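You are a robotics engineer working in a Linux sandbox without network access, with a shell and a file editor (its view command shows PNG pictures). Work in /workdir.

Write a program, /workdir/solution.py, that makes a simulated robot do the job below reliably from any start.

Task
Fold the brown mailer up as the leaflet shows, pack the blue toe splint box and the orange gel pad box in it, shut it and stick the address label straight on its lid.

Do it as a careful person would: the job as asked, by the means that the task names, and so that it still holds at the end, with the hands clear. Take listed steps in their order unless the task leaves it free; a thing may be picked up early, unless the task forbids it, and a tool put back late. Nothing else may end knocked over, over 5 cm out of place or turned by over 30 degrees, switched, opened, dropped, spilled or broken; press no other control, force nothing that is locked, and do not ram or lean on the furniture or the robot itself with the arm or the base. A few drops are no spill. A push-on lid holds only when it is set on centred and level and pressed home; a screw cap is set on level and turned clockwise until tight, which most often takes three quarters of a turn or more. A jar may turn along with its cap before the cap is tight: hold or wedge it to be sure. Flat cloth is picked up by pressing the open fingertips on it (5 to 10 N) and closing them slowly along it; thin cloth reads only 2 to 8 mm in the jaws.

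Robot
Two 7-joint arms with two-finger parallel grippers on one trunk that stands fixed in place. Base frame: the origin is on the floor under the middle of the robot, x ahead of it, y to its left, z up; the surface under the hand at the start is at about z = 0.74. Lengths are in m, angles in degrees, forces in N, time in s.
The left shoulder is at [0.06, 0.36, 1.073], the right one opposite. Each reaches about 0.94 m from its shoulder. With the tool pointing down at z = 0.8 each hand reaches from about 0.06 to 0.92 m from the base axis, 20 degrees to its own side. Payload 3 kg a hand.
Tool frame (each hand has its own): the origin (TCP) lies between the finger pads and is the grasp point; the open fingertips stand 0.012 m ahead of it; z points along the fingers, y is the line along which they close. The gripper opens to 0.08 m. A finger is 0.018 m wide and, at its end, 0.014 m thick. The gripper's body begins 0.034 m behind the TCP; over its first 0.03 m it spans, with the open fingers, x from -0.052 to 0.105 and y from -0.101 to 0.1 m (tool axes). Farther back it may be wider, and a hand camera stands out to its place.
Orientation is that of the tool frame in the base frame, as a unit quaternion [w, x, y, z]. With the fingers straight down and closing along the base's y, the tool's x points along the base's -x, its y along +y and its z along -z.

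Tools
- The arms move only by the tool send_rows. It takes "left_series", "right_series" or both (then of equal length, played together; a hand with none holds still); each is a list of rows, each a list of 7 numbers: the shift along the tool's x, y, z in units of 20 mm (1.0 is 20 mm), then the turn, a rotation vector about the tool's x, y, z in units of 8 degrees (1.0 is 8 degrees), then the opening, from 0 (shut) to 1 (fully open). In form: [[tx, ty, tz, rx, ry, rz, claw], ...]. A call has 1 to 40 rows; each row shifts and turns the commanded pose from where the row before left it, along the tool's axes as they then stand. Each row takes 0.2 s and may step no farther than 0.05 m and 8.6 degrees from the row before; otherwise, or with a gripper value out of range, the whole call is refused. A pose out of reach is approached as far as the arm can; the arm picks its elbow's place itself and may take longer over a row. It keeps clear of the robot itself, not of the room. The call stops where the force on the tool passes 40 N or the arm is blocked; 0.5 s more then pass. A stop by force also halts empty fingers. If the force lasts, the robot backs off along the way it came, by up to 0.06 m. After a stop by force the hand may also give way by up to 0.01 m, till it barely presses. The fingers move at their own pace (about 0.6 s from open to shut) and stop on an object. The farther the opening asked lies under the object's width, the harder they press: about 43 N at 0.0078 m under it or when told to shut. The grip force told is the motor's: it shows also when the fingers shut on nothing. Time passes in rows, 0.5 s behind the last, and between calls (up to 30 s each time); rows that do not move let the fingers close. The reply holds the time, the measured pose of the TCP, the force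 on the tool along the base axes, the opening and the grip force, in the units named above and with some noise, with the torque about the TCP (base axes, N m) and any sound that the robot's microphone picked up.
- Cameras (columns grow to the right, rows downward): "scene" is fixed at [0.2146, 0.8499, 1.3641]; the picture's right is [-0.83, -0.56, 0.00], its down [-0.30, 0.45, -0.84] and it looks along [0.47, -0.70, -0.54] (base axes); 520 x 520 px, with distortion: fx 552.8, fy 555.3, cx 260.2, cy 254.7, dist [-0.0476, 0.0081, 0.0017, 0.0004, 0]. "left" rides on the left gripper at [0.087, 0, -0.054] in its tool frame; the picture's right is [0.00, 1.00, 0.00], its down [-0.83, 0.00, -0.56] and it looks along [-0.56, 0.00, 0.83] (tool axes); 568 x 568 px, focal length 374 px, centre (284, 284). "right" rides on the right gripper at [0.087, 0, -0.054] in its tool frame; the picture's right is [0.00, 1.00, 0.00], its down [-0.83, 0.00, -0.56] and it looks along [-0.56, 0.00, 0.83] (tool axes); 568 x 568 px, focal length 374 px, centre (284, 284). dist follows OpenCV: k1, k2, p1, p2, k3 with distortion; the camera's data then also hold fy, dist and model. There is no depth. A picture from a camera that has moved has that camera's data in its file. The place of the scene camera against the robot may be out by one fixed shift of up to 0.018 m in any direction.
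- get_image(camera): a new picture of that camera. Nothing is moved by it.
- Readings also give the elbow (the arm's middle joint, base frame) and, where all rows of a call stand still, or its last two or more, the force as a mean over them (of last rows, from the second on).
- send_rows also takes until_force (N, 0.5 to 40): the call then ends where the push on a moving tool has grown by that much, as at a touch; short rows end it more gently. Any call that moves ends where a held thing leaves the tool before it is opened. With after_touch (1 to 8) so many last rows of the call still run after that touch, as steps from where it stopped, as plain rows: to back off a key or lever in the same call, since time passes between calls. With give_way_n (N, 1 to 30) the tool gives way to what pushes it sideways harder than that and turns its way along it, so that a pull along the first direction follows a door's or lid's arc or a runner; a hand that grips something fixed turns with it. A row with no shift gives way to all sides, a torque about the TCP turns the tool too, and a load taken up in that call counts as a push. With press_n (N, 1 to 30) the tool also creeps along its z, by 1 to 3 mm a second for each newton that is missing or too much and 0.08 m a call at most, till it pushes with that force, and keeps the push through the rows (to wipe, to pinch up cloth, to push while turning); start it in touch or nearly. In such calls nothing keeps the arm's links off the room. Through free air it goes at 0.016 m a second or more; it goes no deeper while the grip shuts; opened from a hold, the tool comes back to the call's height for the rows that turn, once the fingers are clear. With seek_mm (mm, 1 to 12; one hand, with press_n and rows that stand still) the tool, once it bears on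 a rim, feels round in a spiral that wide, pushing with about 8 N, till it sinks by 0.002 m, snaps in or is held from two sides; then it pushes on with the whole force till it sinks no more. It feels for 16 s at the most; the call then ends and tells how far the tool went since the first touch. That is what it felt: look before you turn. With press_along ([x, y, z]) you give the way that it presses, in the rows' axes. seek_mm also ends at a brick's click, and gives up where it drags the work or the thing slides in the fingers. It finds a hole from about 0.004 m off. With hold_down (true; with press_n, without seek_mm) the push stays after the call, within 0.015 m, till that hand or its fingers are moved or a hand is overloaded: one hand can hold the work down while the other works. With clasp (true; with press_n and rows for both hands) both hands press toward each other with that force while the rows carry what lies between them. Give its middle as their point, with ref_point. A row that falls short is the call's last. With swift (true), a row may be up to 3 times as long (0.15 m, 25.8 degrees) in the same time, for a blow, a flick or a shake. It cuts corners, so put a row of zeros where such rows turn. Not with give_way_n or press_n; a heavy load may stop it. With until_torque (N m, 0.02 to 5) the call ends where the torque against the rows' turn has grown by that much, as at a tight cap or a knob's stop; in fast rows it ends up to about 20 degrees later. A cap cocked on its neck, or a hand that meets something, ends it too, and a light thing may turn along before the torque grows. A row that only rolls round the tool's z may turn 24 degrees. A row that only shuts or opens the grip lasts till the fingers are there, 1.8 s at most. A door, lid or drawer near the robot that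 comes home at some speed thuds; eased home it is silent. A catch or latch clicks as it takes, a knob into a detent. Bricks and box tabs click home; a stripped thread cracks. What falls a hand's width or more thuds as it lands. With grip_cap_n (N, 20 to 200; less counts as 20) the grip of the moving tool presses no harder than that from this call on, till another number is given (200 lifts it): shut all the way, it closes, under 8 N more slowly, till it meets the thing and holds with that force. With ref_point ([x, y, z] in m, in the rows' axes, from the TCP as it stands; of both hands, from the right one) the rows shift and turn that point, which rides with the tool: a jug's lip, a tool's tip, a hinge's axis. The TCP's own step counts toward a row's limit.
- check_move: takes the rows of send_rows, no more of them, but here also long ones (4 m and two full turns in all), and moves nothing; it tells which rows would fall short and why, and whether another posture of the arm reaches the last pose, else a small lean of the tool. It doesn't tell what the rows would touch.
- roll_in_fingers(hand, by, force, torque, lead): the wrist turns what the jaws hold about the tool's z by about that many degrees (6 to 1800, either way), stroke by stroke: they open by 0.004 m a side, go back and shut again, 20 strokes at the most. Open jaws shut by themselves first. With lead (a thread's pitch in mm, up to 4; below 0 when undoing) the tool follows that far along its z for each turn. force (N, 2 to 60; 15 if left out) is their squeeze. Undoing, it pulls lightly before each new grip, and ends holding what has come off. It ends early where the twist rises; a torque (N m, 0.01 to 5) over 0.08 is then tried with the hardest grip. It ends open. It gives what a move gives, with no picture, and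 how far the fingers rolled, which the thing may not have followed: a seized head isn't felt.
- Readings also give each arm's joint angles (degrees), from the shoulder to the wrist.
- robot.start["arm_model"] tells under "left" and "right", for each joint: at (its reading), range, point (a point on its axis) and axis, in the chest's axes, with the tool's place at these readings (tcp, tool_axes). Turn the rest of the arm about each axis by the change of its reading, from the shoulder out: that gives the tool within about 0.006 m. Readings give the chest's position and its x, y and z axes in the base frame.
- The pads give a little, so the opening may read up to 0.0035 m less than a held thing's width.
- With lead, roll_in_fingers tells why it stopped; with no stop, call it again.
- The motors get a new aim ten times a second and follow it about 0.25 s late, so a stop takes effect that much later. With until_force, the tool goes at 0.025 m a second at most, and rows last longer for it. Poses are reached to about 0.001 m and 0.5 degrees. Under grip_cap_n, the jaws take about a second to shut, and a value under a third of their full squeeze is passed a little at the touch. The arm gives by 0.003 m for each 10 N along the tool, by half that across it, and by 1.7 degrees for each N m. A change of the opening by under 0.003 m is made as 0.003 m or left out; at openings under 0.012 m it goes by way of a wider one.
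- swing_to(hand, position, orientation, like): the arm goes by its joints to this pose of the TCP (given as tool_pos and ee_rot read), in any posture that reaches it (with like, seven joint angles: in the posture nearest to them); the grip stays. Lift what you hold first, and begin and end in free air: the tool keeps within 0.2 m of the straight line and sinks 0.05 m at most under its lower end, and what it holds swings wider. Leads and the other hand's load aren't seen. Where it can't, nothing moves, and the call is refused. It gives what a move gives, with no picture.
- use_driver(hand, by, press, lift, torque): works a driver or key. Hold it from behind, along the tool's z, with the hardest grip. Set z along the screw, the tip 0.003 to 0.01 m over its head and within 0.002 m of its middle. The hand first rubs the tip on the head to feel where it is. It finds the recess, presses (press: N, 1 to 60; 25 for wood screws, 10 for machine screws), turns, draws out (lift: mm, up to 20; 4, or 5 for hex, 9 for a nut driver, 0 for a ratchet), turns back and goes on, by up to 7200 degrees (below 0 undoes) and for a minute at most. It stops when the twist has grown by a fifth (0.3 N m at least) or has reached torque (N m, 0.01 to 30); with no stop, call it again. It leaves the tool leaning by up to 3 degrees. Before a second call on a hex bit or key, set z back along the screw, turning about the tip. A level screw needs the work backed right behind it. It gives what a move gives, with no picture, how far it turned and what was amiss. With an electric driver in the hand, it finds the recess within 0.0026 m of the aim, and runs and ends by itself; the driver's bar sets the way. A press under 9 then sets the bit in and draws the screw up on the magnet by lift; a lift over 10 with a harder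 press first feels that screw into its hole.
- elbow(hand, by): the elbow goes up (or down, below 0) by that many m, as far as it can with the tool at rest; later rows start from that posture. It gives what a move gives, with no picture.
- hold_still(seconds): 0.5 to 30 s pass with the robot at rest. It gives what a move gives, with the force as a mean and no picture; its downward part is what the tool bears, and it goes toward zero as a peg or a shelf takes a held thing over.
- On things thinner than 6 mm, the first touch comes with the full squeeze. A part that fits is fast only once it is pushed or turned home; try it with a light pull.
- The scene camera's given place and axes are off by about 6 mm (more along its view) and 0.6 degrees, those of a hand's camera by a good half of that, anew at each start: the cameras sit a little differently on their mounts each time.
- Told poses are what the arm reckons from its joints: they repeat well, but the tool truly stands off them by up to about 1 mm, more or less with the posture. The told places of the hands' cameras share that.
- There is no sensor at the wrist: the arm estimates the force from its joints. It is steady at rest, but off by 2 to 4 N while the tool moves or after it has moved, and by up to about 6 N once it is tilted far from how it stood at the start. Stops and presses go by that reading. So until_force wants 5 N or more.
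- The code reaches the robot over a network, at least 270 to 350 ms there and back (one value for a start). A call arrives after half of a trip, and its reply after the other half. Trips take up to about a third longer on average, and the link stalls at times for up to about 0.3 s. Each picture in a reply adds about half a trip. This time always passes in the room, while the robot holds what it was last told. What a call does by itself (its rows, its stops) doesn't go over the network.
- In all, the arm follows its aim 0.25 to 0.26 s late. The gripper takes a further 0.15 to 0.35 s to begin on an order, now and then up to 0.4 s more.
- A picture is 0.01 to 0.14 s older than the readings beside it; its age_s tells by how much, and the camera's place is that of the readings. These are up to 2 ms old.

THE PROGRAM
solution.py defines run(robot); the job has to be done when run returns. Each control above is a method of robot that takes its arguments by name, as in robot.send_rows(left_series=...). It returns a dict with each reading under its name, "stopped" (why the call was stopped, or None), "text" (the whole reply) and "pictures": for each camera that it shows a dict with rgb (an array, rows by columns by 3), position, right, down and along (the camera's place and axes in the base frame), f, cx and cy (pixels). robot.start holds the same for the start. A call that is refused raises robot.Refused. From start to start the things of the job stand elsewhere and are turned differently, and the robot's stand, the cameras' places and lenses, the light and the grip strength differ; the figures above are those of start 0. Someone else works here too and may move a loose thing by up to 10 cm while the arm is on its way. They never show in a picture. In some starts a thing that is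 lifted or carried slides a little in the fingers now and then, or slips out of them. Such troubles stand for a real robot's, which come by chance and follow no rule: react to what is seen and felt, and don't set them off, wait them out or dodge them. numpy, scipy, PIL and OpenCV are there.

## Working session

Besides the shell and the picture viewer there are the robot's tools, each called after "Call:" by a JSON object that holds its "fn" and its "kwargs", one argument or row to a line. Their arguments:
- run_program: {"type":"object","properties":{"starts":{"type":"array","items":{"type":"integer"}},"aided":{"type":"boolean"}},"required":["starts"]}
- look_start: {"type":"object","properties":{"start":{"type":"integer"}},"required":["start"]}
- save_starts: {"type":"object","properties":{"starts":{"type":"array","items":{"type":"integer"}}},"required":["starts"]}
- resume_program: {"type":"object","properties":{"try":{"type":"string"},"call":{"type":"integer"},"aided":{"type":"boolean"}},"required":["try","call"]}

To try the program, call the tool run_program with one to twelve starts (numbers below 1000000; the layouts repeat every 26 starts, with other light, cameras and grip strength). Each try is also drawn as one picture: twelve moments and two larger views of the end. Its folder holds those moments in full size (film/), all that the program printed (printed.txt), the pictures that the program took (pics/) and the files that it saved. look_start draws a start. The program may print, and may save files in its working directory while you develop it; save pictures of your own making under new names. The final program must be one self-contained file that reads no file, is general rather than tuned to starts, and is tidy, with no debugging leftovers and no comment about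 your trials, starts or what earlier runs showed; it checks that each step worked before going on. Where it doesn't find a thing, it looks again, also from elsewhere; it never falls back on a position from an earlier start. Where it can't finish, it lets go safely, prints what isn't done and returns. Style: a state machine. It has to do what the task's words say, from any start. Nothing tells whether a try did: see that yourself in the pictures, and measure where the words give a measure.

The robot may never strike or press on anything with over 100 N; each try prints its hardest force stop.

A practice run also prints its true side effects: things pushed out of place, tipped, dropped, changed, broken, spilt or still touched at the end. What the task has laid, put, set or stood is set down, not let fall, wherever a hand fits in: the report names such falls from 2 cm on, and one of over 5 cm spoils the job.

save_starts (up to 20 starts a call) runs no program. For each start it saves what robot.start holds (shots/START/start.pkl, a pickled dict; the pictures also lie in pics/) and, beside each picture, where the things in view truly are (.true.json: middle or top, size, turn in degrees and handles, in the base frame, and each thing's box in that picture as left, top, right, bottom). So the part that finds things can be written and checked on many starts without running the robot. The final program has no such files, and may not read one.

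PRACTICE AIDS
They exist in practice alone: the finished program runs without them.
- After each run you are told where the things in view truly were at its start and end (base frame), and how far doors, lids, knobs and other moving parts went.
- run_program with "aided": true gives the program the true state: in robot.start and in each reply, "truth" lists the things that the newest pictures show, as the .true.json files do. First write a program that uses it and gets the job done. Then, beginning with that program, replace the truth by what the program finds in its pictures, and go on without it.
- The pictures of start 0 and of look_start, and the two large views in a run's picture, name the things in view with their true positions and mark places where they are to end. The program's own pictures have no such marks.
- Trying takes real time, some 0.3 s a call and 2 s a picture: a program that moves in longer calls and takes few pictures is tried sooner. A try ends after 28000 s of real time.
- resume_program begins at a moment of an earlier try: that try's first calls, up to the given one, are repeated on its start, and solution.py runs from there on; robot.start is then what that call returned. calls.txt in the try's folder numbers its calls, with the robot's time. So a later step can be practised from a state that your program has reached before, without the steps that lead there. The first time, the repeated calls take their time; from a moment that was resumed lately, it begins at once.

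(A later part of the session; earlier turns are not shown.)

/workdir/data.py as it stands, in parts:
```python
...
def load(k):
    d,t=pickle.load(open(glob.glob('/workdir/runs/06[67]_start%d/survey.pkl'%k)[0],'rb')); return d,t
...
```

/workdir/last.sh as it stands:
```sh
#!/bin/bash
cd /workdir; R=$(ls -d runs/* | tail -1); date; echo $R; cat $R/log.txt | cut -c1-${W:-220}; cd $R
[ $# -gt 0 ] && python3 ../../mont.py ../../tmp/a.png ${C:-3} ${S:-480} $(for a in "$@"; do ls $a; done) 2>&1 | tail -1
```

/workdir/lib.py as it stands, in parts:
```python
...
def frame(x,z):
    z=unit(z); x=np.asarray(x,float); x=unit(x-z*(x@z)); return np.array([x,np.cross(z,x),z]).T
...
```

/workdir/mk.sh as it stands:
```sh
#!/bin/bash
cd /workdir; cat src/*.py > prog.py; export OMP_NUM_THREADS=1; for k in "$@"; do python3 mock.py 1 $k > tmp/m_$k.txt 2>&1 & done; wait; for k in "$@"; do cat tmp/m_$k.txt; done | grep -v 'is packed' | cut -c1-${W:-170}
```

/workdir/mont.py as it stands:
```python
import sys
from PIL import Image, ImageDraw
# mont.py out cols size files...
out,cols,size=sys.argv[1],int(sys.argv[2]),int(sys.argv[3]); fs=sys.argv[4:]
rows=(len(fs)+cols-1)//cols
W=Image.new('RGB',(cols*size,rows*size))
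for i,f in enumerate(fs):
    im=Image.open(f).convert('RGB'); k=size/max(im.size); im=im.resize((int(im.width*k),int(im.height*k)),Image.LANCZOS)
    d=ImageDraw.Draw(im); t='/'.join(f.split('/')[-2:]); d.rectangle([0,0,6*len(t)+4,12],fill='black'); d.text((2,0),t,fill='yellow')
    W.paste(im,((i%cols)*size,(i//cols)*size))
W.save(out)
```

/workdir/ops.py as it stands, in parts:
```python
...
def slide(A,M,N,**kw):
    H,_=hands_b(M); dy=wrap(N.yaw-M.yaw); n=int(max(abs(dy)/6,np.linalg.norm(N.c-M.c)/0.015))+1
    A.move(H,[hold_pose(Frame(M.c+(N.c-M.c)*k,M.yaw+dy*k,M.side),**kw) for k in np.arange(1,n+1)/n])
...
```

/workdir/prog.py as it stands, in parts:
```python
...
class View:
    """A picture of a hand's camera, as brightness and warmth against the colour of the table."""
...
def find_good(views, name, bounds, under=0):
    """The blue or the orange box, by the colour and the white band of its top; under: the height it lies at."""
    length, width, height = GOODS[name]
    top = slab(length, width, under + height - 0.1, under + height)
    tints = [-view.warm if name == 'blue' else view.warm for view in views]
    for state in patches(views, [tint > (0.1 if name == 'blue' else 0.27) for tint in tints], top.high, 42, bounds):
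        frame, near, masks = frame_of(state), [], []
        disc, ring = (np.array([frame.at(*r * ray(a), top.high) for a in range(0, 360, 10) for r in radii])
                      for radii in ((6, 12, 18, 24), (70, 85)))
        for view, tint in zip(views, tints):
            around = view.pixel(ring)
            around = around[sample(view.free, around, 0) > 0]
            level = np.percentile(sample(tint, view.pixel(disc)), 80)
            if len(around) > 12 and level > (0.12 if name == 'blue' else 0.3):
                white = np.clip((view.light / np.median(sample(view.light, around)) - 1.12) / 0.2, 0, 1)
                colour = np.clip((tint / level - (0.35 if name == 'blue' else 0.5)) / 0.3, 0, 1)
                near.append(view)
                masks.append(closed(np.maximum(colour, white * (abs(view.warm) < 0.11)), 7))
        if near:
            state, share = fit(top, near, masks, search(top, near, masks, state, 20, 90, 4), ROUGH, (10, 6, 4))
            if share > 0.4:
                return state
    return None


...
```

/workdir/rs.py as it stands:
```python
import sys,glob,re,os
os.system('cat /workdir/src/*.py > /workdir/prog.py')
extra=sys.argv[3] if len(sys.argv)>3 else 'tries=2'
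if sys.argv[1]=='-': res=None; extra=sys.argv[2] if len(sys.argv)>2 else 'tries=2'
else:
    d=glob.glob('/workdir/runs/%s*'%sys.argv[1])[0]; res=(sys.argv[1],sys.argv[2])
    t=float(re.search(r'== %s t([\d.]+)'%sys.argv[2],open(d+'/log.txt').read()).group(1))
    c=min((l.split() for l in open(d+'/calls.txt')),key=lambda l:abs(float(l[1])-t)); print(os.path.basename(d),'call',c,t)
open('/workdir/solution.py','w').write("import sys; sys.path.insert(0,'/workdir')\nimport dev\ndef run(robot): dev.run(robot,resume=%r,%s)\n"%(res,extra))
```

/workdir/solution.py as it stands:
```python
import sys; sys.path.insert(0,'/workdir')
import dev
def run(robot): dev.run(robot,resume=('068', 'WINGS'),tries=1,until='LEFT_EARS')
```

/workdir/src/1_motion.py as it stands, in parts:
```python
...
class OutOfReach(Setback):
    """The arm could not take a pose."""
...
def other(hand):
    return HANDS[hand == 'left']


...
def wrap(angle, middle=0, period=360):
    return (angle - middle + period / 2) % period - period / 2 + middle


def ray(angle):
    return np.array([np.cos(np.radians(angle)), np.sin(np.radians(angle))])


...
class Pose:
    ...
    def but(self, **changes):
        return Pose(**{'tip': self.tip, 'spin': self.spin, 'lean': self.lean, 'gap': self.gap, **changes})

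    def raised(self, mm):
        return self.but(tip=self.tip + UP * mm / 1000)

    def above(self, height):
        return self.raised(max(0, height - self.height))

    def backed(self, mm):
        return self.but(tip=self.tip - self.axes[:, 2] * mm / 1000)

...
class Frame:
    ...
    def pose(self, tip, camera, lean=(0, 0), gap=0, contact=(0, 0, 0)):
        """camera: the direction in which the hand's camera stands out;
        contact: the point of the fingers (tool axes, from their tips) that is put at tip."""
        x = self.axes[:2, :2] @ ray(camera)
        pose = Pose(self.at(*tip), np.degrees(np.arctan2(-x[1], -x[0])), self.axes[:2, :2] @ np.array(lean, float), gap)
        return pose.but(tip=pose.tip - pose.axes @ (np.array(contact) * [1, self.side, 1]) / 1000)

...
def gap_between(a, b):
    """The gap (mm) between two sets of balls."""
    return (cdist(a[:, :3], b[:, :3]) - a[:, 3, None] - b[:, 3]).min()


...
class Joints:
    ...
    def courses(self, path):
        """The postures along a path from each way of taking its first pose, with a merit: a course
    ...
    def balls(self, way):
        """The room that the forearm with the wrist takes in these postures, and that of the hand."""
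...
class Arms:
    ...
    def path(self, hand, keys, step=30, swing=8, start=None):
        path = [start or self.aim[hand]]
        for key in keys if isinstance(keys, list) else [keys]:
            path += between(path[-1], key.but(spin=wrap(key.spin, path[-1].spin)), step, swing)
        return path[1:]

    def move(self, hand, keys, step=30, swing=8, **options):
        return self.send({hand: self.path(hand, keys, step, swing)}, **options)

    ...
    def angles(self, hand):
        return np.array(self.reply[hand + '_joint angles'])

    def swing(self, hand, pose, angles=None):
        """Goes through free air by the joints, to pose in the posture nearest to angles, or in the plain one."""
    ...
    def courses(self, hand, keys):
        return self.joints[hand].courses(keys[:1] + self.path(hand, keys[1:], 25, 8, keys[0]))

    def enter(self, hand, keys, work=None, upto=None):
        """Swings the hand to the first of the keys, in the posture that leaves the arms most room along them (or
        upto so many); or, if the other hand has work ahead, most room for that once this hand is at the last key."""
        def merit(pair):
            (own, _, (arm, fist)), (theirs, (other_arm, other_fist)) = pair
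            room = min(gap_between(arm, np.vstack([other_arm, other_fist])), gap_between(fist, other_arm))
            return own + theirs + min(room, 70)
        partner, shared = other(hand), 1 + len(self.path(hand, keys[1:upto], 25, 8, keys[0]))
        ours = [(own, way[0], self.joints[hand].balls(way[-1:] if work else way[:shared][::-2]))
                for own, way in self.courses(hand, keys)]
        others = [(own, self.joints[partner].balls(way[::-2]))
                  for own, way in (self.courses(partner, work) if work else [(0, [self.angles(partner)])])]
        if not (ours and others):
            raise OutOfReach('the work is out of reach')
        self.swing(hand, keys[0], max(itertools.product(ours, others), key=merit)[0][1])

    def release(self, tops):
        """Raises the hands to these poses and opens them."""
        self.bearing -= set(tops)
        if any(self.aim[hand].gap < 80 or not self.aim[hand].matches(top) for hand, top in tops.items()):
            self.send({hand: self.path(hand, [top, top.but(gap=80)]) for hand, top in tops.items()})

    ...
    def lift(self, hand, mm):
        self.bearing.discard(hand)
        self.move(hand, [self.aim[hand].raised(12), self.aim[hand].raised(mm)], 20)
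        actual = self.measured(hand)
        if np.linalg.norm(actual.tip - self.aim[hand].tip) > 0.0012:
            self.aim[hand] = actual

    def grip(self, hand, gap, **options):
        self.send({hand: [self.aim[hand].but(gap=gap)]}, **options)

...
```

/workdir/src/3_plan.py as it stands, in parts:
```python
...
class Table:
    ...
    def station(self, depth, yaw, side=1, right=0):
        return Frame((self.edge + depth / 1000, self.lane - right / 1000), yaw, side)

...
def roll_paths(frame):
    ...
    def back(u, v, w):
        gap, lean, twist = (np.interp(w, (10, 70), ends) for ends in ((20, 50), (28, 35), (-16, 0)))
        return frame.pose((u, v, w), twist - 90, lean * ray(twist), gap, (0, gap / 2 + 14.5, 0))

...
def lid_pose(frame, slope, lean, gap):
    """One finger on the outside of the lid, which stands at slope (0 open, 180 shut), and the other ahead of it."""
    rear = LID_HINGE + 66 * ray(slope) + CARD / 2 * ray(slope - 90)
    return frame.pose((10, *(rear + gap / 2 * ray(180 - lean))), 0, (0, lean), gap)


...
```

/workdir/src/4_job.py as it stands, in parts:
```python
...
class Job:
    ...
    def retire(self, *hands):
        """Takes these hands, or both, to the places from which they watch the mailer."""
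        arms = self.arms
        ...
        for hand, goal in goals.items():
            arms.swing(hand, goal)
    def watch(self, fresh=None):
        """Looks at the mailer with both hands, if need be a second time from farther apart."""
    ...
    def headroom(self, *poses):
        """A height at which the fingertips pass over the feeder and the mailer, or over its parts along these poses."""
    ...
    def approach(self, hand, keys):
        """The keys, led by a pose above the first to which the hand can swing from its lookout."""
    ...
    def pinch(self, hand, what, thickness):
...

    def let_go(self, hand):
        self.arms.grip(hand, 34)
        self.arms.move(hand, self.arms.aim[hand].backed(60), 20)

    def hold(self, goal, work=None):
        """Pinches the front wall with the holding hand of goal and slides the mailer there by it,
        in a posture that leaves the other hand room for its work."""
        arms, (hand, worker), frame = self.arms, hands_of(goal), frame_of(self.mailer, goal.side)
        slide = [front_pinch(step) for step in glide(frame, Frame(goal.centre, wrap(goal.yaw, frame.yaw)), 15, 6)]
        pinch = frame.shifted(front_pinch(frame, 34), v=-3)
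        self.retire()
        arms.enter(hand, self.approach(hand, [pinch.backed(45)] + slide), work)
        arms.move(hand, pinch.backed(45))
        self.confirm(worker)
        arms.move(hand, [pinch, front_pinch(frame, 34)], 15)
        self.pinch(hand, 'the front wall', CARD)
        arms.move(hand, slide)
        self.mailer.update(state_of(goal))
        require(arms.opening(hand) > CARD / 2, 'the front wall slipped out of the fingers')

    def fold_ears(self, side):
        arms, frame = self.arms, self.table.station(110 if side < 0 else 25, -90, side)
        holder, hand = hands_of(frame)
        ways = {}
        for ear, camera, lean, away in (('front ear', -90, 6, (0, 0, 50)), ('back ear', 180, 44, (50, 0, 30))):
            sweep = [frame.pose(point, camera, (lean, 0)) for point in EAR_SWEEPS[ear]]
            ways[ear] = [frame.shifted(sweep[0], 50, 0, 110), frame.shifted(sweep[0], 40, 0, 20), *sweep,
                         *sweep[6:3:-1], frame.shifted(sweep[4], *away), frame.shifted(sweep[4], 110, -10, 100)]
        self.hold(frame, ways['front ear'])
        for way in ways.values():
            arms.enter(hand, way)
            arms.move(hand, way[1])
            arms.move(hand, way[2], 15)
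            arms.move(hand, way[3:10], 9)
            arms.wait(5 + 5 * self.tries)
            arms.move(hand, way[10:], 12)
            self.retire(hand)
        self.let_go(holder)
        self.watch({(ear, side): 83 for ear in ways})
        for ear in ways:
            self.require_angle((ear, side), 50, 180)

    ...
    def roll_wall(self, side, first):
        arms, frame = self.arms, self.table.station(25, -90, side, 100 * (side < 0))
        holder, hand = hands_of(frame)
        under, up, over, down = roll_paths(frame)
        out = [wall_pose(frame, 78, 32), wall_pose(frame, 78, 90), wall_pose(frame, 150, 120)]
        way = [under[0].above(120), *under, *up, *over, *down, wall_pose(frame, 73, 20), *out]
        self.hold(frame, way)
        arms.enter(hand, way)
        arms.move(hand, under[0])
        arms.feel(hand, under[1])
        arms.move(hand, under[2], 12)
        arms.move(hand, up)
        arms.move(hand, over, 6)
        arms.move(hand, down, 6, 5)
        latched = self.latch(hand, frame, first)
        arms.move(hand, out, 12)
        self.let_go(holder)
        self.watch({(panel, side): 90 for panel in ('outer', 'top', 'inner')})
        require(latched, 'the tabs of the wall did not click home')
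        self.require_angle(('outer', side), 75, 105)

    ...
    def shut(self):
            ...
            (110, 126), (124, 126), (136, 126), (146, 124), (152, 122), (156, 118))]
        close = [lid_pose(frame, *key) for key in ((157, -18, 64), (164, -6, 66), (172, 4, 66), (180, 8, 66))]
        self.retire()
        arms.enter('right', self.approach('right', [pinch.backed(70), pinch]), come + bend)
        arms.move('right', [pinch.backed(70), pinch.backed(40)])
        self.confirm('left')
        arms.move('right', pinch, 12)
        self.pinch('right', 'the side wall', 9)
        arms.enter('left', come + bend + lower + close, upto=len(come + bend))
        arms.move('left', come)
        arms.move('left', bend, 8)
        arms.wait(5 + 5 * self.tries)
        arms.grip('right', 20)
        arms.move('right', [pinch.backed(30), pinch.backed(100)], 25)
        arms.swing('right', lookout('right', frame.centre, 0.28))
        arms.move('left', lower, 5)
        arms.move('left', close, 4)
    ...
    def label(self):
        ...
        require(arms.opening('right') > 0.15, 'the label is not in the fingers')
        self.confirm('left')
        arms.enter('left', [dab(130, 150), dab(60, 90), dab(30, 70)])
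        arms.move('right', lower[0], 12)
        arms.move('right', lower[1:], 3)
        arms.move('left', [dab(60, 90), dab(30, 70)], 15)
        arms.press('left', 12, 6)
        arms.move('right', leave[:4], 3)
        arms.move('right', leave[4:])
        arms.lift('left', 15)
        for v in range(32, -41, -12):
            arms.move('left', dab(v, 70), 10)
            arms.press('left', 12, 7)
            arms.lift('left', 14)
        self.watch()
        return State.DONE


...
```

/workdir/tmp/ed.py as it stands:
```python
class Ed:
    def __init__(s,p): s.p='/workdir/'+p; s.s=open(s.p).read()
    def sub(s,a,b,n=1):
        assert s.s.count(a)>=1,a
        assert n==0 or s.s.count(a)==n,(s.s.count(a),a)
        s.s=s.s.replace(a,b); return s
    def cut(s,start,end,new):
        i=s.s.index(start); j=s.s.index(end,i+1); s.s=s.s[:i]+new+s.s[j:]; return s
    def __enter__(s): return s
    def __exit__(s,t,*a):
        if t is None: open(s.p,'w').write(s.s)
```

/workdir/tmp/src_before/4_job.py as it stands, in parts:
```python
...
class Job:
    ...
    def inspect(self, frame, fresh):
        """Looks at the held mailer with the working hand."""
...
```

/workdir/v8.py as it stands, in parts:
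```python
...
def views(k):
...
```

```bash
cd /workdir && python3 - <<'E'
import sys; sys.path.insert(0,'tmp')
from ed import Ed
with Ed('src/1_motion.py') as e:
    e.cut("    def enter(self","    def release(",'''    def enter(self, hand, keys, work=None, after=()):
        """Swings the hand to the first of the keys, in a posture from which it can follow them and those after.
        The posture leaves the arms most room along the keys or, if the other hand has work ahead, during that."""
        def merit(pair):
            (own, _, (arm, fist)), (theirs, (other_arm, other_fist)) = pair
            room = min(gap_between(arm, np.vstack([other_arm, other_fist])), gap_between(fist, other_arm))
            return own + theirs + min(room, 70)
        partner, last = other(hand), len(self.path(hand, keys[1:], 25, 8, keys[0]))
        ours = [(own, way[0], self.joints[hand].balls(way[last::-2][:1 if work else None]))
                for own, way in self.courses(hand, [*keys, *after])]
        others = [(own, self.joints[partner].balls(way[::-2]))
                  for own, way in (self.courses(partner, work) if work else [(0, [self.angles(partner)])])]
        if not (ours and others):
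            raise OutOfReach('the work is out of reach')
        self.swing(hand, keys[0], max(itertools.product(ours, others), key=merit)[0][1])

''')
with Ed('src/4_job.py') as e:
    e.sub("arms.enter('left', come + bend + lower + close, upto=len(come + bend))","arms.enter('left', come + bend, after=lower + close)")
    e.cut("    def let_go(self","    def hold(",'''    def way_out(self, pinch):
        return [pinch.backed(50), pinch.backed(50).above(self.headroom(pinch)).but(lean=(0, 0))]

    def let_go(self, hand):
        self.retire(other(hand))
        self.arms.grip(hand, 34)
        self.arms.move(hand, self.way_out(self.arms.aim[hand]), 20)

''')
    e.sub("self.approach(hand, [pinch.backed(45)] + slide), work)","self.approach(hand, [pinch.backed(45)] + slide), work, self.way_out(slide[-1]))")
    e.sub("self.table.station(110 if side < 0 else 25, -90, side)","self.table.station(110, -90, side) if side < 0 else self.table.station(80, -105)")
    e.sub("self.table.station(25, -90, side, 100 * (side < 0))","self.table.station(80, -90 - 15 * side, side, 100 * (side < 0))")
    e.sub("        arms.move('right', leave[4:])\n","        arms.move('right', leave[4:] + [leave[-1].raised(50).but(lean=(0, -15))])\n")
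with Ed('src/3_plan.py') as e:
    e.sub('''        gap, lean, twist = (np.interp(w, (10, 70), ends) for ends in ((20, 50), (28, 35), (-16, 0)))
        return frame.pose((u, v, w), twist - 90, lean * ray(twist), gap, (0, gap / 2 + 14.5, 0))''','''        gap, lean = (np.interp(w, (10, 70), ends) for ends in ((20, 50), (28, 35)))
        return frame.pose((u, v, w), -90, (lean, 0), gap, (0, gap / 2 + 14.5, 0))''')
E
./mk.sh 9 10 | grep -v WIl; ./mk.sh 0:0.18 0:0.24 | grep -v WIl; grep -n "twist" -B3 -A3 ops.py | head -40
```

```text
9 lane 0.10 t 926 pics 57 {'blue': '11,8'} l124>(51 52)+0 c55 r29 0.3s | l124>(155 0)+171 c68 r0 0.0s | l124>(155 0)+71 c83 r0 0.0s | l124>(32 0)-90 c83 r0 0.0s
     WINGS limit left 7 10,-5,8,167,68,27,-136 94
     WINGS AA 51 r.wrist/l6 L17,26,8,145,-22,10,-44 R54,27,-4,131,55,32,-90 144
     FRONT_WALL left lid 6 cam 375
     LEFT_EARS HH 10 body/block 408
     RIGHT_EARS HH 10 block/body 481
     LEFT_WALL limit left 0 -12,39,5,160,-50,-33,53 617
     PACK_BLUE left lid 5 fing+ 712
     PACK_ORANGE left lid 6 fing+ 744
     SHUT AA 48 l.body/w L6,10,14,139,62,35,-34 R30,45,4,99,73,33,-120 803
     LABEL right lid 4 pad- 884
     LABEL AA 24 r.body/l6 L-10,31,40,133,17,13,-82 R30,9,4,126,19,37,19 913
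     LABEL HH -1 wrist/body 917
     LABEL sw AA 49 r.body/w L-13,21,41,134,18,21,-83 R30,9,4,126,19,37,19 921
10 lane 0.14 t 936 pics 59 {'blue': '15,82', 'orange': '-9,98'} l124>(155 0)+175 c31 r0 0.0s | l124>(155 0)+75 c60 r0 0.0s | l124>(32 0)-90 c61 r0 0.0s
     WINGS AA 51 r.wrist/l6 L7,28,11,140,-23,13,-50 R56,34,-8,118,51,38,-85 159
     FRONT_WALL left lid 6 cam 389
     LEFT_EARS HH 10 body/block 423
     RIGHT_EARS HH 10 block/body 496
     RIGHT_EARS right feeder -5 body 517
     PACK_BLUE left lid 5 fing+ 726
     PACK_ORANGE left lid 6 fing+ 755
     LABEL right lid 3 pad- 894
     LABEL AA 21 r.body/l6 L-16,34,39,127,11,18,-83 R38,23,-5,107,21,44,4 926
     LABEL HH 1 wrist/body 927
     LABEL sw AA 45 r.body/l6 L-18,25,39,128,12,26,-84 R38,23,-5,107,21,44,4 932
     LABEL sw HH 15 wrist/body 932
0 lane 0.18 t 892 pics 55 {'orange': '-37,174'} l124>(155 0)+10 c23 r34 0.3s | l124>(32 0)-90 c71 r0 0.0s
     WINGS limit left 6 7,-7,-8,168,54,30,-140 60
     WINGS AA 51 r.wrist/l6 L3,24,10,150,-32,7,-46 R61,34,-6,119,53,35,-81 110
     TUCK left orange 12 body 174
     FRONT_WALL left lid 6 cam 341
     FRONT_WALL sw AA 52 r.block/w L11,31,6,133,-10,17,-64 R61,9,-12,132,39,35,-77 298
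     LEFT_EARS HH 10 body/block 374
     RIGHT_EARS HH 10 block/body 447
     LEFT_WALL limit left 6 24,-7,-22,168,72,27,-51 580
     PACK_BLUE left lid 5 fing+ 680
     PACK_ORANGE left lid 6 fing+ 710
     SHUT sw left lid 28 pad+ 721
     SHUT AA 55 l.body/w L-6,7,15,142,57,40,-39 R34,51,6,88,67,30,-110 775
     LABEL right lid 4 pad+ 851
     LABEL AA 20 r.body/w L-24,28,45,139,19,14,-92 R-28,50,76,114,-50,51,-110 879
     LABEL HH -1 wrist/body 883
     LABEL sw AA 35 r.body/w L-28,18,47,139,21,24,-93 R-28,50,76,114,-50,51,-110 888
0 lane 0.24 t 915 pics 58 {'blue': '-1,41', 'orange': '-37,234'} l124>(155 0)+10 c23 r38 0.3s | l124>(32 0)-90 c71 r0 0.0s
     WINGS AA 51 r.wrist/l6 L-2,23,7,153,-30,5,-56 R61,39,-4,109,48,36,-72 135
     TUCK left orange 12 body 199
     FRONT_WALL left lid 6 cam 366
     FRONT_WALL sw AA 45 r.block/w L4,30,5,135,-11,15,-71 R61,15,-7,123,36,35,-70 323
     LEFT_EARS HH 10 body/block 399
     RIGHT_EARS HH 10 block/body 472
     RIGHT_EARS AA 54 r.bump/w L-52,24,49,156,20,13,-129 R54,41,1,106,3,27,67 472
     LEFT_WALL limit left 7 -5,-5,-6,167,63,32,-54 605
     PACK_BLUE left lid 5 fing+ 703
     PACK_ORANGE left lid 6 fing+ 733
     SHUT reach right -23 [0.6  0.18 0.93] 763
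     SHUT limit right 0 41,86,14,6,-4,96,-137 762
     LABEL right lid 4 pad+ 873
     LABEL AA 18 r.body/w L-38,28,50,142,12,16,-94 R-16,51,71,105,-49,52,-108 902
     LABEL HH -1 wrist/body 906
     LABEL sw AA 31 r.body/w L-44,18,54,142,16,25,-96 R-16,51,71,105,-49,52,-108 911
94-    N=M.mirrored(-M.side); aside(A,M,0); take_front(A,N,0); let_front(A,M); return N
95-def roll_paths(M):
96-    def back(u,w,v):
97:        gap,lean,twist=(np.interp(w,[10,70],k) for k in ([20,50],[28,35],[-16,0]))
98:        return M.pose((u,v,w),twist-90,lean*cs(twist),gap,edge=(0,gap/2+14.5,0))
99-    def pad(u,w,lean,gap): return M.pose((u,-6,w),-90,(lean,0),gap,edge=(0,gap/2,0))
100-    def lifted(t):
101-        c,s=cs(t); r=np.interp(t,[50,90],[117,108])
```

```bash
cd /workdir && python3 - <<'E'
import sys; sys.path.insert(0,'tmp')
from ed import Ed
with Ed('src/4_job.py') as e:
    e.sub("if side < 0 else self.table.station(80, -105)","if side < 0 else self.table.station(80, -105, 1, -30)")
    e.sub("self.table.station(80, -90 - 15 * side, side, 100 * (side < 0))","self.table.station(25, -90, side, 110) if side < 0 else self.table.station(80, -105)")
    e.sub("        arms.move('right', leave[4:] + [leave[-1].raised(50).but(lean=(0, -15))])\n","        arms.move('right', leave[4:])\n")
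    e.sub('''            arms.lift('left', 14)
        self.watch()''','''            arms.lift('left', 14)
        self.retire('left')
        arms.move('right', leave[-1].raised(50).but(lean=(0, 0)))
        self.watch()''')
with Ed('src/3_plan.py') as e:
    e.sub('''        gap, lean = (np.interp(w, (10, 70), ends) for ends in ((20, 50), (28, 35)))
        return frame.pose((u, v, w), -90, (lean, 0), gap, (0, gap / 2 + 14.5, 0))''','''        off_table = abs(frame.yaw + 90) - 16
        gap, lean, twist = (np.interp(w, (10, 70), ends) for ends in ((20, 50), (28, 35), (off_table, 0)))
        return frame.pose((u, v, w), twist - 90, lean * ray(twist), gap, (0, gap / 2 + 14.5, 0))''')
    e.sub("frame.pose((10, *(","frame.pose((22, *(",2)
E
./mk.sh 9 10 | grep -v WIl; ./mk.sh 0:0.18 7 | grep -v WIl; python3 rs.py - "tries=1,until='LEFT_EARS'"
```

```text
9 lane 0.10 t 930 pics 57 {'blue': '11,8'} l124>(51 52)+0 c55 r29 0.3s | l124>(155 0)+171 c68 r0 0.0s | l124>(155 0)+71 c83 r0 0.0s | l124>(32 0)-90 c83 r0 0.0s
     WINGS limit left 7 10,-5,8,167,68,27,-136 94
     WINGS AA 51 r.wrist/l6 L17,26,8,145,-22,10,-44 R54,27,-4,131,55,32,-90 144
     FRONT_WALL left lid 6 cam 375
     LEFT_EARS HH 10 body/block 408
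     RIGHT_EARS HH 10 block/body 481
     PACK_BLUE left lid 5 fing+ 713
     PACK_ORANGE left lid 6 fing+ 746
     SHUT AA 51 l.body/w L6,8,14,141,63,35,-34 R30,45,4,99,73,33,-120 811
     LABEL right lid 4 pad- 885
10 lane 0.14 t 940 pics 59 {'blue': '15,82', 'orange': '-9,98'} l124>(155 0)+175 c31 r0 0.0s | l124>(155 0)+75 c60 r0 0.0s | l124>(32 0)-90 c61 r0 0.0s
     WINGS AA 51 r.wrist/l6 L7,28,11,140,-23,13,-50 R56,34,-8,118,51,38,-85 159
     FRONT_WALL left lid 6 cam 389
     LEFT_EARS HH 10 body/block 423
     RIGHT_EARS HH 10 block/body 496
     PACK_BLUE left lid 5 fing+ 727
     PACK_ORANGE left lid 6 fing+ 756
     LABEL right lid 3 pad- 896
0 lane 0.18 t 896 pics 55 {'orange': '-37,174'} l124>(155 0)+10 c23 r34 0.3s | l124>(32 0)-90 c71 r0 0.0s
     WINGS limit left 6 7,-7,-8,168,54,30,-140 60
     WINGS AA 51 r.wrist/l6 L3,24,10,150,-32,7,-46 R61,34,-6,119,53,35,-81 110
     TUCK left orange 12 body 174
     FRONT_WALL left lid 6 cam 341
     FRONT_WALL sw AA 52 r.block/w L11,31,6,133,-10,17,-64 R61,9,-12,132,39,35,-77 298
     LEFT_EARS HH 10 body/block 374
     RIGHT_EARS HH 10 block/body 447
     LEFT_WALL limit left 7 6,-5,-6,167,70,30,-52 581
     PACK_BLUE left lid 5 fing+ 681
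     PACK_ORANGE left lid 6 fing+ 711
     SHUT sw left lid 28 pad+ 722
     LABEL right lid 4 pad+ 852
7 lane 0.11 t 940 pics 60 {'blue': '57,64', 'orange': '4,171'} r124>(93 -110)+0 c89 r173 0.3s | l124>(155 0)+98 c74 r0 0.0s | l124>(32 0)-90 c79 r0 0.0s
     WINGS limit left 7 21,-6,-6,167,65,26,-136 105
     WINGS AA 51 r.wrist/l6 L16,26,8,146,-21,9,-46 R54,28,-3,129,54,32,-88 156
     FRONT_WALL left lid 6 cam 386
     LEFT_EARS HH 10 body/block 419
     RIGHT_EARS HH 10 block/body 492
     PACK_BLUE left lid 5 fing+ 724
     PACK_ORANGE left lid 6 fing+ 754
     SHUT AA 51 l.body/w L5,8,14,141,63,36,-35 R31,45,4,98,72,33,-119 813
     LABEL right lid 4 pad+ 895
```

```bash
cd /workdir && python3 rs.py - "tries=1"
```

```text
(no output)
```

Call:
{"fn": "run_program", "kwargs": {
  "starts": [9],
  "aided": true
}}

```text
start 9: the program ran to its end; ended at 1001 s after 424 calls; force stops 0; side effects: none; picture: runs/076_start9/film.png
truly, at the start (base frame, m): brown mailer middle [0.536, 0.162, 0.741], turned -81.0 degrees; blue toe splint box middle [0.604, 0.457, 0.749], turned 46.0 degrees; brown mailer inside top [0.54, 0.163, 0.743], turned -81.0 degrees; orange gel pad box middle [0.804, 0.395, 0.748], turned 15.0 degrees; address label middle [0.719, -0.194, 0.815], turned -58.0 degrees; brown mailer left inner wall middle [0.507, 0.351, 0.741], turned to 0.0 degrees (shut 90.0, open 0.0); brown mailer left wall top middle [0.512, 0.318, 0.741], turned to 0.0 degrees (shut 90.0, open 0.0); brown mailer left outer wall middle [0.517, 0.285, 0.741], turned to -0.0 degrees (shut 90.0, open 0.0); brown mailer left back ear middle [0.603, 0.289, 0.741], turned to 0.0 degrees (shut 90.0, open 0.0); brown mailer left front ear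 middle [0.434, 0.263, 0.741], turned to -0.0 degrees (shut 90.0, open 0.0); brown mailer right inner wall middle [0.565, -0.027, 0.741], turned to 0.0 degrees (shut 90.0, open 0.0); brown mailer right wall top middle [0.56, 0.006, 0.741], turned to 0.0 degrees (shut 90.0, open 0.0); brown mailer right outer wall middle [0.555, 0.04, 0.741], turned to -0.0 degrees (shut 90.0, open 0.0); brown mailer right back ear middle [0.638, 0.062, 0.741], turned to 0.0 degrees (shut 90.0, open 0.0); brown mailer left lid wing middle [0.691, 0.292, 0.741], turned to 0.0 degrees (shut 90.0, open 0.0); label feeder middle [0.755, -0.172, 0.777], turned -58.0 degrees
truly, at the end (base frame, m): brown mailer middle [0.528, 0.096, 0.741], turned 0.0 degrees; address label middle [0.528, 0.098, 0.802], turned 0.0 degrees; brown mailer front wall middle [0.528, 0.039, 0.772], turned to 89.2 degrees (shut 90.0, open 0.0); brown mailer tuck flap middle [0.528, 0.042, 0.771], turned to 88.4 degrees (shut 90.0, open 0.0); brown mailer lid middle [0.528, 0.096, 0.8], turned to 91.2 degrees (shut 90.0, open 0.0); brown mailer right wall top middle [0.619, 0.095, 0.803], turned to 85.5 degrees (shut 90.0, open 0.0); brown mailer left wall top middle [0.438, 0.096, 0.803], turned to 87.5 degrees (shut 90.0, open 0.0); brown mailer right lid wing middle [0.611, 0.096, 0.778], turned to 89.0 degrees (shut 90.0, open 0.0); brown mailer left lid wing middle [0.446, 0.097, 0.778], turned to 89.0 degrees (shut 90.0, open 0.0); brown mailer right inner wall middle [0.615, 0.095, 0.773], turned to 93.8 degrees (shut 90.0, open 0.0); brown mailer left inner wall middle [0.442, 0.096, 0.773], turned to 91.8 degrees (shut 90.0, open 0.0); brown mailer right outer wall middle [0.622, 0.095, 0.772], turned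 to 89.6 degrees (shut 90.0, open 0.0); brown mailer left outer wall middle [0.435, 0.096, 0.772], turned to 89.6 degrees (shut 90.0, open 0.0); brown mailer back wall middle [0.529, 0.152, 0.772], turned to 91.2 degrees (shut 90.0, open 0.0); label feeder middle [0.755, -0.172, 0.777], turned -58.0 degrees
truly, parts that move: brown mailer left inner wall turns from 90 (shut) to 0 (open) degrees: 0 at the start, 0 to 108.8 on the way, 91.8 at the end; brown mailer left wall top turns from 90 (shut) to 0 (open) degrees: 0 at the start, 0 to 98.9 on the way, 87.5 at the end; brown mailer left outer wall turns from 90 (shut) to 0 (open) degrees: -0 at the start, -0.3 to 90.4 on the way, 89.6 at the end; brown mailer left back ear turns from 90 (shut) to 0 (open) degrees: 0 at the start, -44.8 to 140.1 on the way, 89.5 at the end; brown mailer left front ear turns from 90 (shut) to 0 (open) degrees: -0 at the start, -0 to 152.4 on the way, 89.5 at the end; brown mailer right inner wall turns from 90 (shut) to 0 (open) degrees: 0 at the start, 0 to 124.6 on the way, 93.8 at the end; brown mailer right wall top turns from 90 (shut) to 0 (open) degrees: 0 at the start, 0 to 89.3 on the way, 85.5 at the end; brown mailer right outer wall turns from 90 (shut) to 0 (open) degrees: -0 at the start, -0 to 90.5 on the way, 89.6 at the end
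The mailer is packed, shut and labelled.
```

```bash
cd /workdir && W=200 ./last.sh
```

```text
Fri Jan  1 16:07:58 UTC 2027
runs/076_start9
== SURVEY t0.0 real 0 
  18 good l1,l3 q0.90 0.1s blue e(0.8 -2.7 -0.2)
  18 good l1,l3 q0.71 0.1s orange e(-8.1 -4.1 -0.0)
  18 feeder r2,r4 q0.51/0.77 0.1s (756 -171 -58.3)
== CLEAR t18.5 real 20 edge 0.402 left 0.694 lane 0.10
  22 good l9 q0.88 0.0s blue e(1.1 0.5 0.1)
  25 good l10 q0.42 0.1s blue e(0.7 1.7 -0.2)
  44 good l11 q0.86 0.0s blue e(2.4 1.3 -1.0)
== WINGS t44.0 real 43 
  52 track r12 q0.93 0.1s (538 162 -81.1) e(1.1 -0.2 -0.1)
  57 track r13 q1.00 0.1s (471 153 -83.6) e(1.3 -0.0 -0.6)
  76 track r14 q0.98 0.1s (532 58 10.0) e(1.4 -0.4 0.0)
  99 track r15 q0.94 0.1s (579 98 90.5) e(1.3 0.1 -0.5)
  106 track r16 q1.00 0.1s (562 100 90.9) e(1.7 -0.1 -0.1)
  118 track l17 q0.99 0.1s (562 100 90.9) e(1.7 0.3 -0.1)
  149 track l18,r19 q0.99 0.2s (562 100 90.9) e(1.1 -0.1 -0.1) Rwing 86/87
  156 track r20 q0.99 0.1s (562 100 90.9) e(1.0 -0.2 -0.1)
  186 track l21,r22 q1.00 0.2s (562 100 90.9) e(1.4 -0.4 -0.1) Lwing 87/87
== TUCK t186.1 real 231 
  193 track r23 q0.98 0.1s (563 99 90.9) e(1.2 -0.5 -0.1)
  207 track r24 q0.89 0.1s (440 106 0.3) e(1.7 0.0 0.3)
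  219 track r25 q0.83 0.1s (435 100 -0.3) e(0.8 -0.3 -0.3)
  233 track l26 q0.95 0.1s (434 101 -0.5) e(0.1 -0.2 -0.5)
  271 track l27,r28 q0.97 0.2s (433 99 -1.9) e(1.4 -0.5 0.1) tuck 96/95
== BACK_WALL t270.6 real 331 
  279 track l29 q0.94 0.1s (433 99 -2.2) e(1.0 0.2 -0.2)
  350 track l30,r31 q0.97 0.3s (435 98 -1.9) e(1.1 -0.4 0.1) tuck 51/49 back 82/83 lid -59/-60
== FRONT_WALL t349.8 real 460 
  360 track r32 q0.74/0.74 0.3s (435 98 -1.8) e(1.3 -0.4 0.2)
  415 track l33,r34 q0.99 0.2s (436 100 -3.2) e(1.0 -1.0 -0.2) front 79/79
== LEFT_EARS t415.4 real 564 
  423 track l35 q0.98 0.1s (436 101 -3.4) e(0.8 -0.5 -0.4)
  495 track l36,r37 q0.99 0.3s (515 100 -91.3) e(1.8 0.5 -0.3) Lbear 78/79 Lfear 87/89
== RIGHT_EARS t495.4 real 758 
  502 track r38 q0.98 0.1s (515 100 -91.3) e(1.7 0.3 -0.3)
  572 track l39,r40 q1.00 0.2s (484 131 -104.4) e(1.4 -0.2 -0.4) Rbear 77/78 Rfear 92/87
== RIGHT_WALL t572.4 real 929 
  579 track r41 q1.00 0.1s (484 131 -104.3) e(1.4 -0.2 -0.3)
  627 TEXT heard: click, click
  649 track l42,r43 q1.00 0.4s (483 101 -104.6) e(2.0 -0.5 0.4) Router 90/90? Rtop 102/88 Rinner 84/92?
== LEFT_WALL t648.9 real 1122 
  655 track l44 q0.99 0.2s (483 102 -104.6) e(2.1 -0.2 0.4) Rtop 102/88
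  691 TEXT heard: click, click
  723 track l45,r46 q1.00 0.4s (429 -11 -90.6) e(1.7 -0.4 -0.6) Rtop 102/88 Louter 88/90 Ltop 104/88 Linner 82/92
== PACK_BLUE t722.6 real 1319 
  728 track l47 q1.00 0.2s (428 -11 -90.7) e(1.5 -0.4 -0.7) Rtop 102/88 Ltop 104/88 Linner 82/92
  746 track l48,r49 q0.99 0.3s (492 100 -91.0) e(1.5 -0.2 0.0) lid -61/-60 Rtop 103/88 Rinner 84/92 Ltop 105/88 Linner 82/92
  752 good l50 q0.79 0.1s blue e(2.2 1.1 -1.1)
  755 good l51 q0.41 0.1s blue e(1.3 0.7 -0.2)
  767 track r52 q0.99 0.2s (492 100 -90.9) e(1.8 -0.1 0.1) Rtop 103/88 Ltop 105/88 Linner 82/92
  782 good l53 q0.95 0.1s blue e(0.3 -1.6 -0.5)
== PACK_ORANGE t782.0 real 1400 
  787 good l54 q0.85 0.1s orange e(0.0 0.2 -0.7)
  790 good l55 q0.42 0.1s orange e(-5.7 -0.3 -0.5)
  804 track r56 q1.00 0.2s (492 100 -90.9) e(2.0 -0.2 0.1) Rtop 103/88 Ltop 105/88 Linner 82/92
  818 good l57 q0.74 0.0s orange e(1.3 -0.3 -0.4)
== SHUT t818.0 real 1448 
  826 track l58 q1.00 0.2s (492 100 -91.0) e(1.5 0.3 0.0) Rtop 103/88 Rinner 84/92 Ltop 105/88 Linner 81/92
  846 track l59,r60 q1.00 0.3s (529 100 -0.4) e(0.9 -0.5 -0.4) lid -60/-61 Rtop 99/88 Rinner 84/92 Ltop 100/88 Linner 82/92
  853 track l61 q0.97 0.2s (528 100 -0.4) e(0.4 -0.3 -0.4) Rtop 97/88 Rinner 84/92 Ltop 99/88
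  912 track l62,r63 q1.00 0.3s (529 96 -0.6) e(1.7 -0.6 -0.6) tuck 84/88 lid 90/91 Rinner 84/94 Linner 82/92
== LABEL t912.3 real 1641 
  918 feeder r64 q0.47/0.74 0.0s (757 -171 -58.2)
  918 label r64 q0.71 0.0s e(0.8 -1.6 -0.4)
  938 track l65 q1.00 0.2s (528 96 -0.7) e(1.2 -0.8 -0.7) Rinner 84/94 Linner 82/92
  1000 track l66,r67 q0.99 0.2s (530 95 -0.5) e(2.0 -0.5 -0.5) Rinner 84/94 Linner 82/92
1000 PRINT The mailer is packed, shut and labelled.
END t1000.1 real 1782 front=89 back=91 lid=91 tuck=88 Rfear=90 Rbear=90 Rwing=89 Router=90 Rtop=86 Rinner=94 Lfear=90 Lbear=90 Lwing=89 Louter=90 Ltop=88 Linner=92
```

View /workdir/runs/076_start9/film.png

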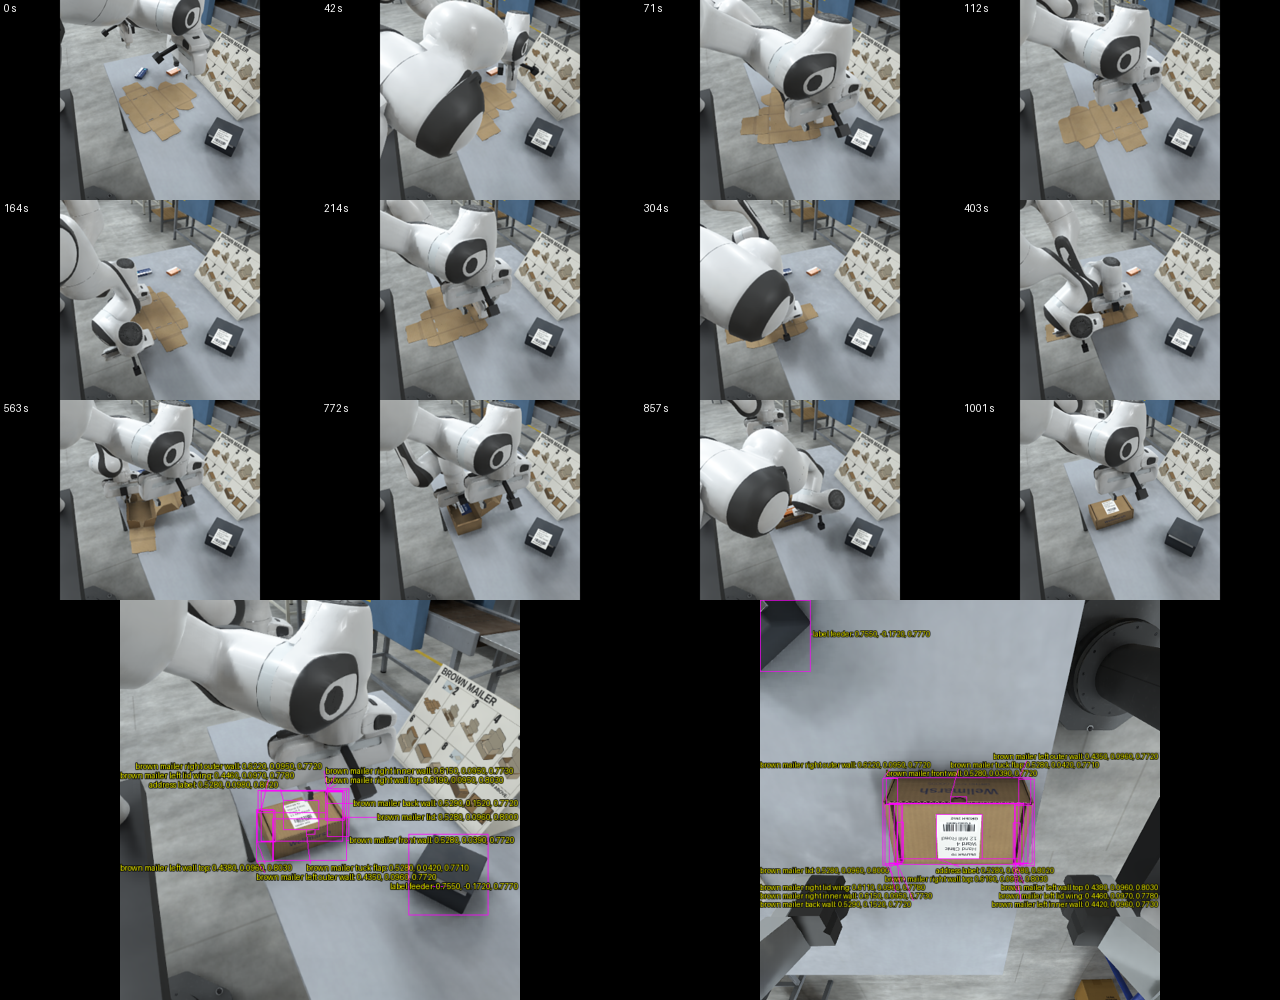

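```bash
cd /workdir && cat > tmp/vv.py <<'E'
import sys,glob,pickle,cv2,numpy as np
sys.path.insert(0,'/workdir')
import prog as P
class E: pass
def view(run,i):
    hand,pic,solids,mount,white,truth,age=pickle.load(open(glob.glob('/workdir/runs/%s*/views/%03d.pkl'%(run,i))[0],'rb'))
    pic={**pic,'rgb':cv2.imdecode(pic['rgb'],1)}; e=E(); e.mount=mount; e.white=white
    v=P.View(e,hand,pic,solids); v.rgb=pic['rgb']; v.truth=truth; v.id=i; return v
def sheet(ims,cols=3,size=480,out='/workdir/tmp/a.png'):
    ims=[cv2.resize(np.uint8(i if i.ndim==3 else np.dstack([np.clip(i,0,1)*255]*3)),(size,size),interpolation=cv2.INTER_AREA) for i in ims]; ims+=[ims[0]*0]*(-len(ims)%cols)
    cv2.imwrite(out,np.vstack([np.hstack(ims[i:i+cols]) for i in range(0,len(ims),cols)])[...,::-1])
if __name__=='__main__':
    ims=[]
    for a in sys.argv[2:]:
        im=view(sys.argv[1],int(a)).rgb.copy(); cv2.putText(im,a,(5,22),0,.8,(255,0,0),2); ims.append(im)
    sheet(ims,3 if len(ims)>4 or len(ims)==3 else 2,440 if len(ims)>4 else 500)
E
python3 tmp/vv.py 076 51 55 57 65 66 67
```

```text
(no output)
```

View /workdir/tmp/a.png

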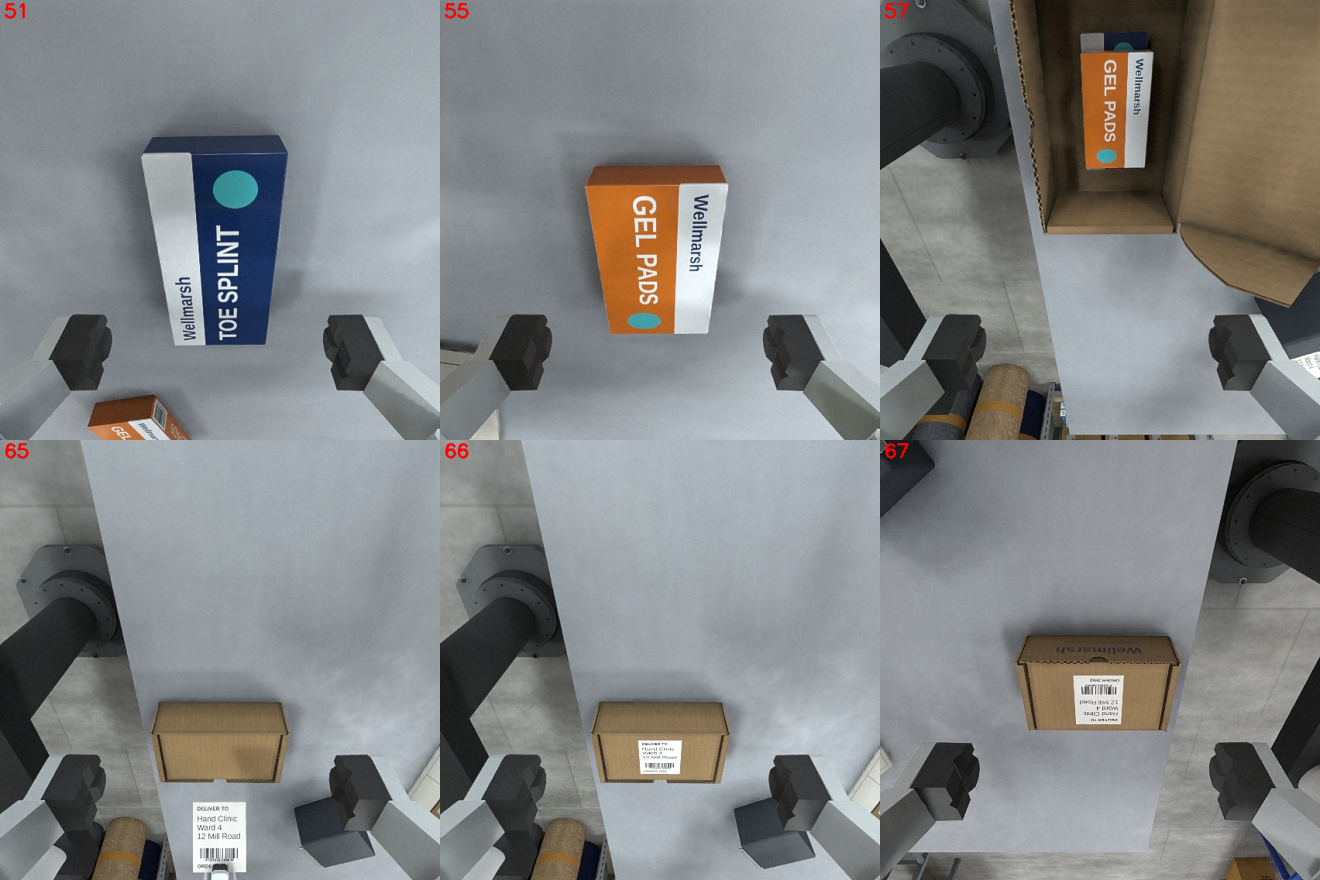

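```bash
cd /workdir && cat v8.py | head -50; ls runs | tail -30 | tr '\n' ' '; ls shots | tr '\n' ' '
```

```text
import prog as P, numpy as np, time
from data import load,true_pose,cam_pose,wrap
class FakeArms:
    def opening(s,h): return 80
    def measured(s,h): q=s.poses[h]; return P.Pose(q.tip,q.spin,q.lean,80)
def views(k):
    d,t=load(k); A=FakeArms(); E=P.Eyes(A); V=[]
    for i,(h,p,r) in enumerate(d):
        A.poses={'left':cam_pose(d[i//2*2][1]),'right':cam_pose(d[i//2*2+1][1])}
        V.append(P.View(E,h,p,[x for o in P.HANDS for x in E.hand_solids(o,o!=h)])); V[-1].rgb=p['rgb']
    return V,t,E
def err(s,t,m=180): return 'NONE' if not s else '%4.1f %4.1f %4.1f'%(s['x']-t['centre'][0]*1000,s['y']-t['centre'][1]*1000,(s['yaw']-t['yaw']+m/2)%m-m/2)
if __name__=='__main__':
  for k in range(13):
    V,t,E=views(k); c,yaw=true_pose(t); t0=time.time(); T={'centre':c,'yaw':yaw}
    W=V[:2]+V[8:10]; s=P.search(P.MAILER,W,[v.brown for v in W],{'x':620,'y':60,'yaw':0},264,180,12)
    W=V[:6]+V[8:10]; m=[v.brown for v in W]
    s,q=P.fit(P.MAILER,W,m,s,P.ROUGH,(24,12)); s,q=P.fit(P.MAILER,W,m,s,P.ROUGH,(12,6,4,3),E.mount)
    e=P.table_edge(V[:4],0,np.arange(.3,.56,.001),np.arange(-.4,.5,.004)); l=P.table_edge([V[8]],1,np.arange(.5,.95,.002),np.arange(e+.03,e+.6,.004))
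    B=(e,e+.55,-.7,l or .7); f=P.find_feeder([V[1],V[9]],B)
    print(k,err(s,T,360),'q%.2f e%.3f l%.3f'%(q,e,l or 0),'|',' | '.join(err(P.find_good(W,n,B),t[N]) for n,N,i in (('blue','blue toe splint box',10),('orange','orange gel pad box',12)) for W in ([V[0],V[8]],[V[i]])),'|',err(f and P.find_label([V[11]],f),t['address label'],360),'|',err(P.track_mailer(V[6:8],{**s,'x':s['x']+60,'y':s['y']-70,'yaw':s['yaw']+15},[],[]),T,360),'%.1fs'%(time.time()-t0))
058_start9 059_start9 060_start9 061_start9 062_start9 063_start9 064_start9 065_start9 066_start0 066_start1 067_start10 067_start11 067_start12 067_start2 067_start3 067_start4 067_start5 067_start6 067_start7 067_start8 067_start9 068_start9 069_start9 070_start9 071_start9 072_start9 073_start9 074_start9 075_start9 076_start9 0 1 10 11 12 2 3 4 5 6 7 8 9 
```

```bash
cd /workdir && cat > tmp/g1.py <<'E'
from vv import *
import v8,inspect
src=inspect.getsource(P.find_good)
V={'old':src,'3d':src.replace('under + height - 0.1','under'),'3d w':src.replace('under + height - 0.1','under').replace('- 1.12) / 0.2','- 1.08) / 0.15')}
N={'blue':'blue toe splint box','orange':'orange gel pad box'}
cases=[]
for k in range(13):
    W,t,E=v8.views(k); e=.45 if k in(3,4,8,10) else .4; B=(e,e+.55,-.7,.75)
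    for n,i in (('blue',10),('orange',12)): cases+=[('far',[W[0],W[8]],n,B,0,t[N[n]]),('hover',[W[i]],n,B,0,t[N[n]])]
for i,n,u in ((9,'blue',0),(10,'blue',0),(51,'blue',0),(55,'orange',0),(53,'blue',3),(57,'orange',21)):
    v=view('076',i); cases.append(('r%d'%i,[v],n,(.4,.95,-.7,.75),u,v.truth[N[n]]))
fit=P.fit; q=[0]
def fit2(*a):
    r=fit(*a); q[0]=r[1]; return r
P.fit=fit2
for name,s in V.items():
    exec(s,P.__dict__); R={}
    for tag,W,n,B,u,t in cases:
        r=P.find_good(W,n,B,u); R.setdefault(tag,[]).append((np.hypot(r['x']-t['centre'][0]*1000,r['y']-t['centre'][1]*1000),abs(P.wrap(r['yaw']-t['yaw'],0,180)),q[0]) if r else (99,99,q[0]))
    print(name,' | '.join('%s %.1f/%.1f %.1f q%.2f'%(k,np.mean(v,0)[0],*np.max(v,0)[:2],np.min(v,0)[2]) for k,v in R.items()))
E
cd tmp && PYTHONPATH=/workdir python3 g1.py
```

```text
Traceback (most recent call last):
  File "/workdir/tmp/g1.py", line 1, in <module>
    from vv import *
  File "/workdir/tmp/vv.py", line 1, in <module>
    import sys,glob,pickle,cv2,numpy as np
ModuleNotFoundError: No module named 'cv2'
```

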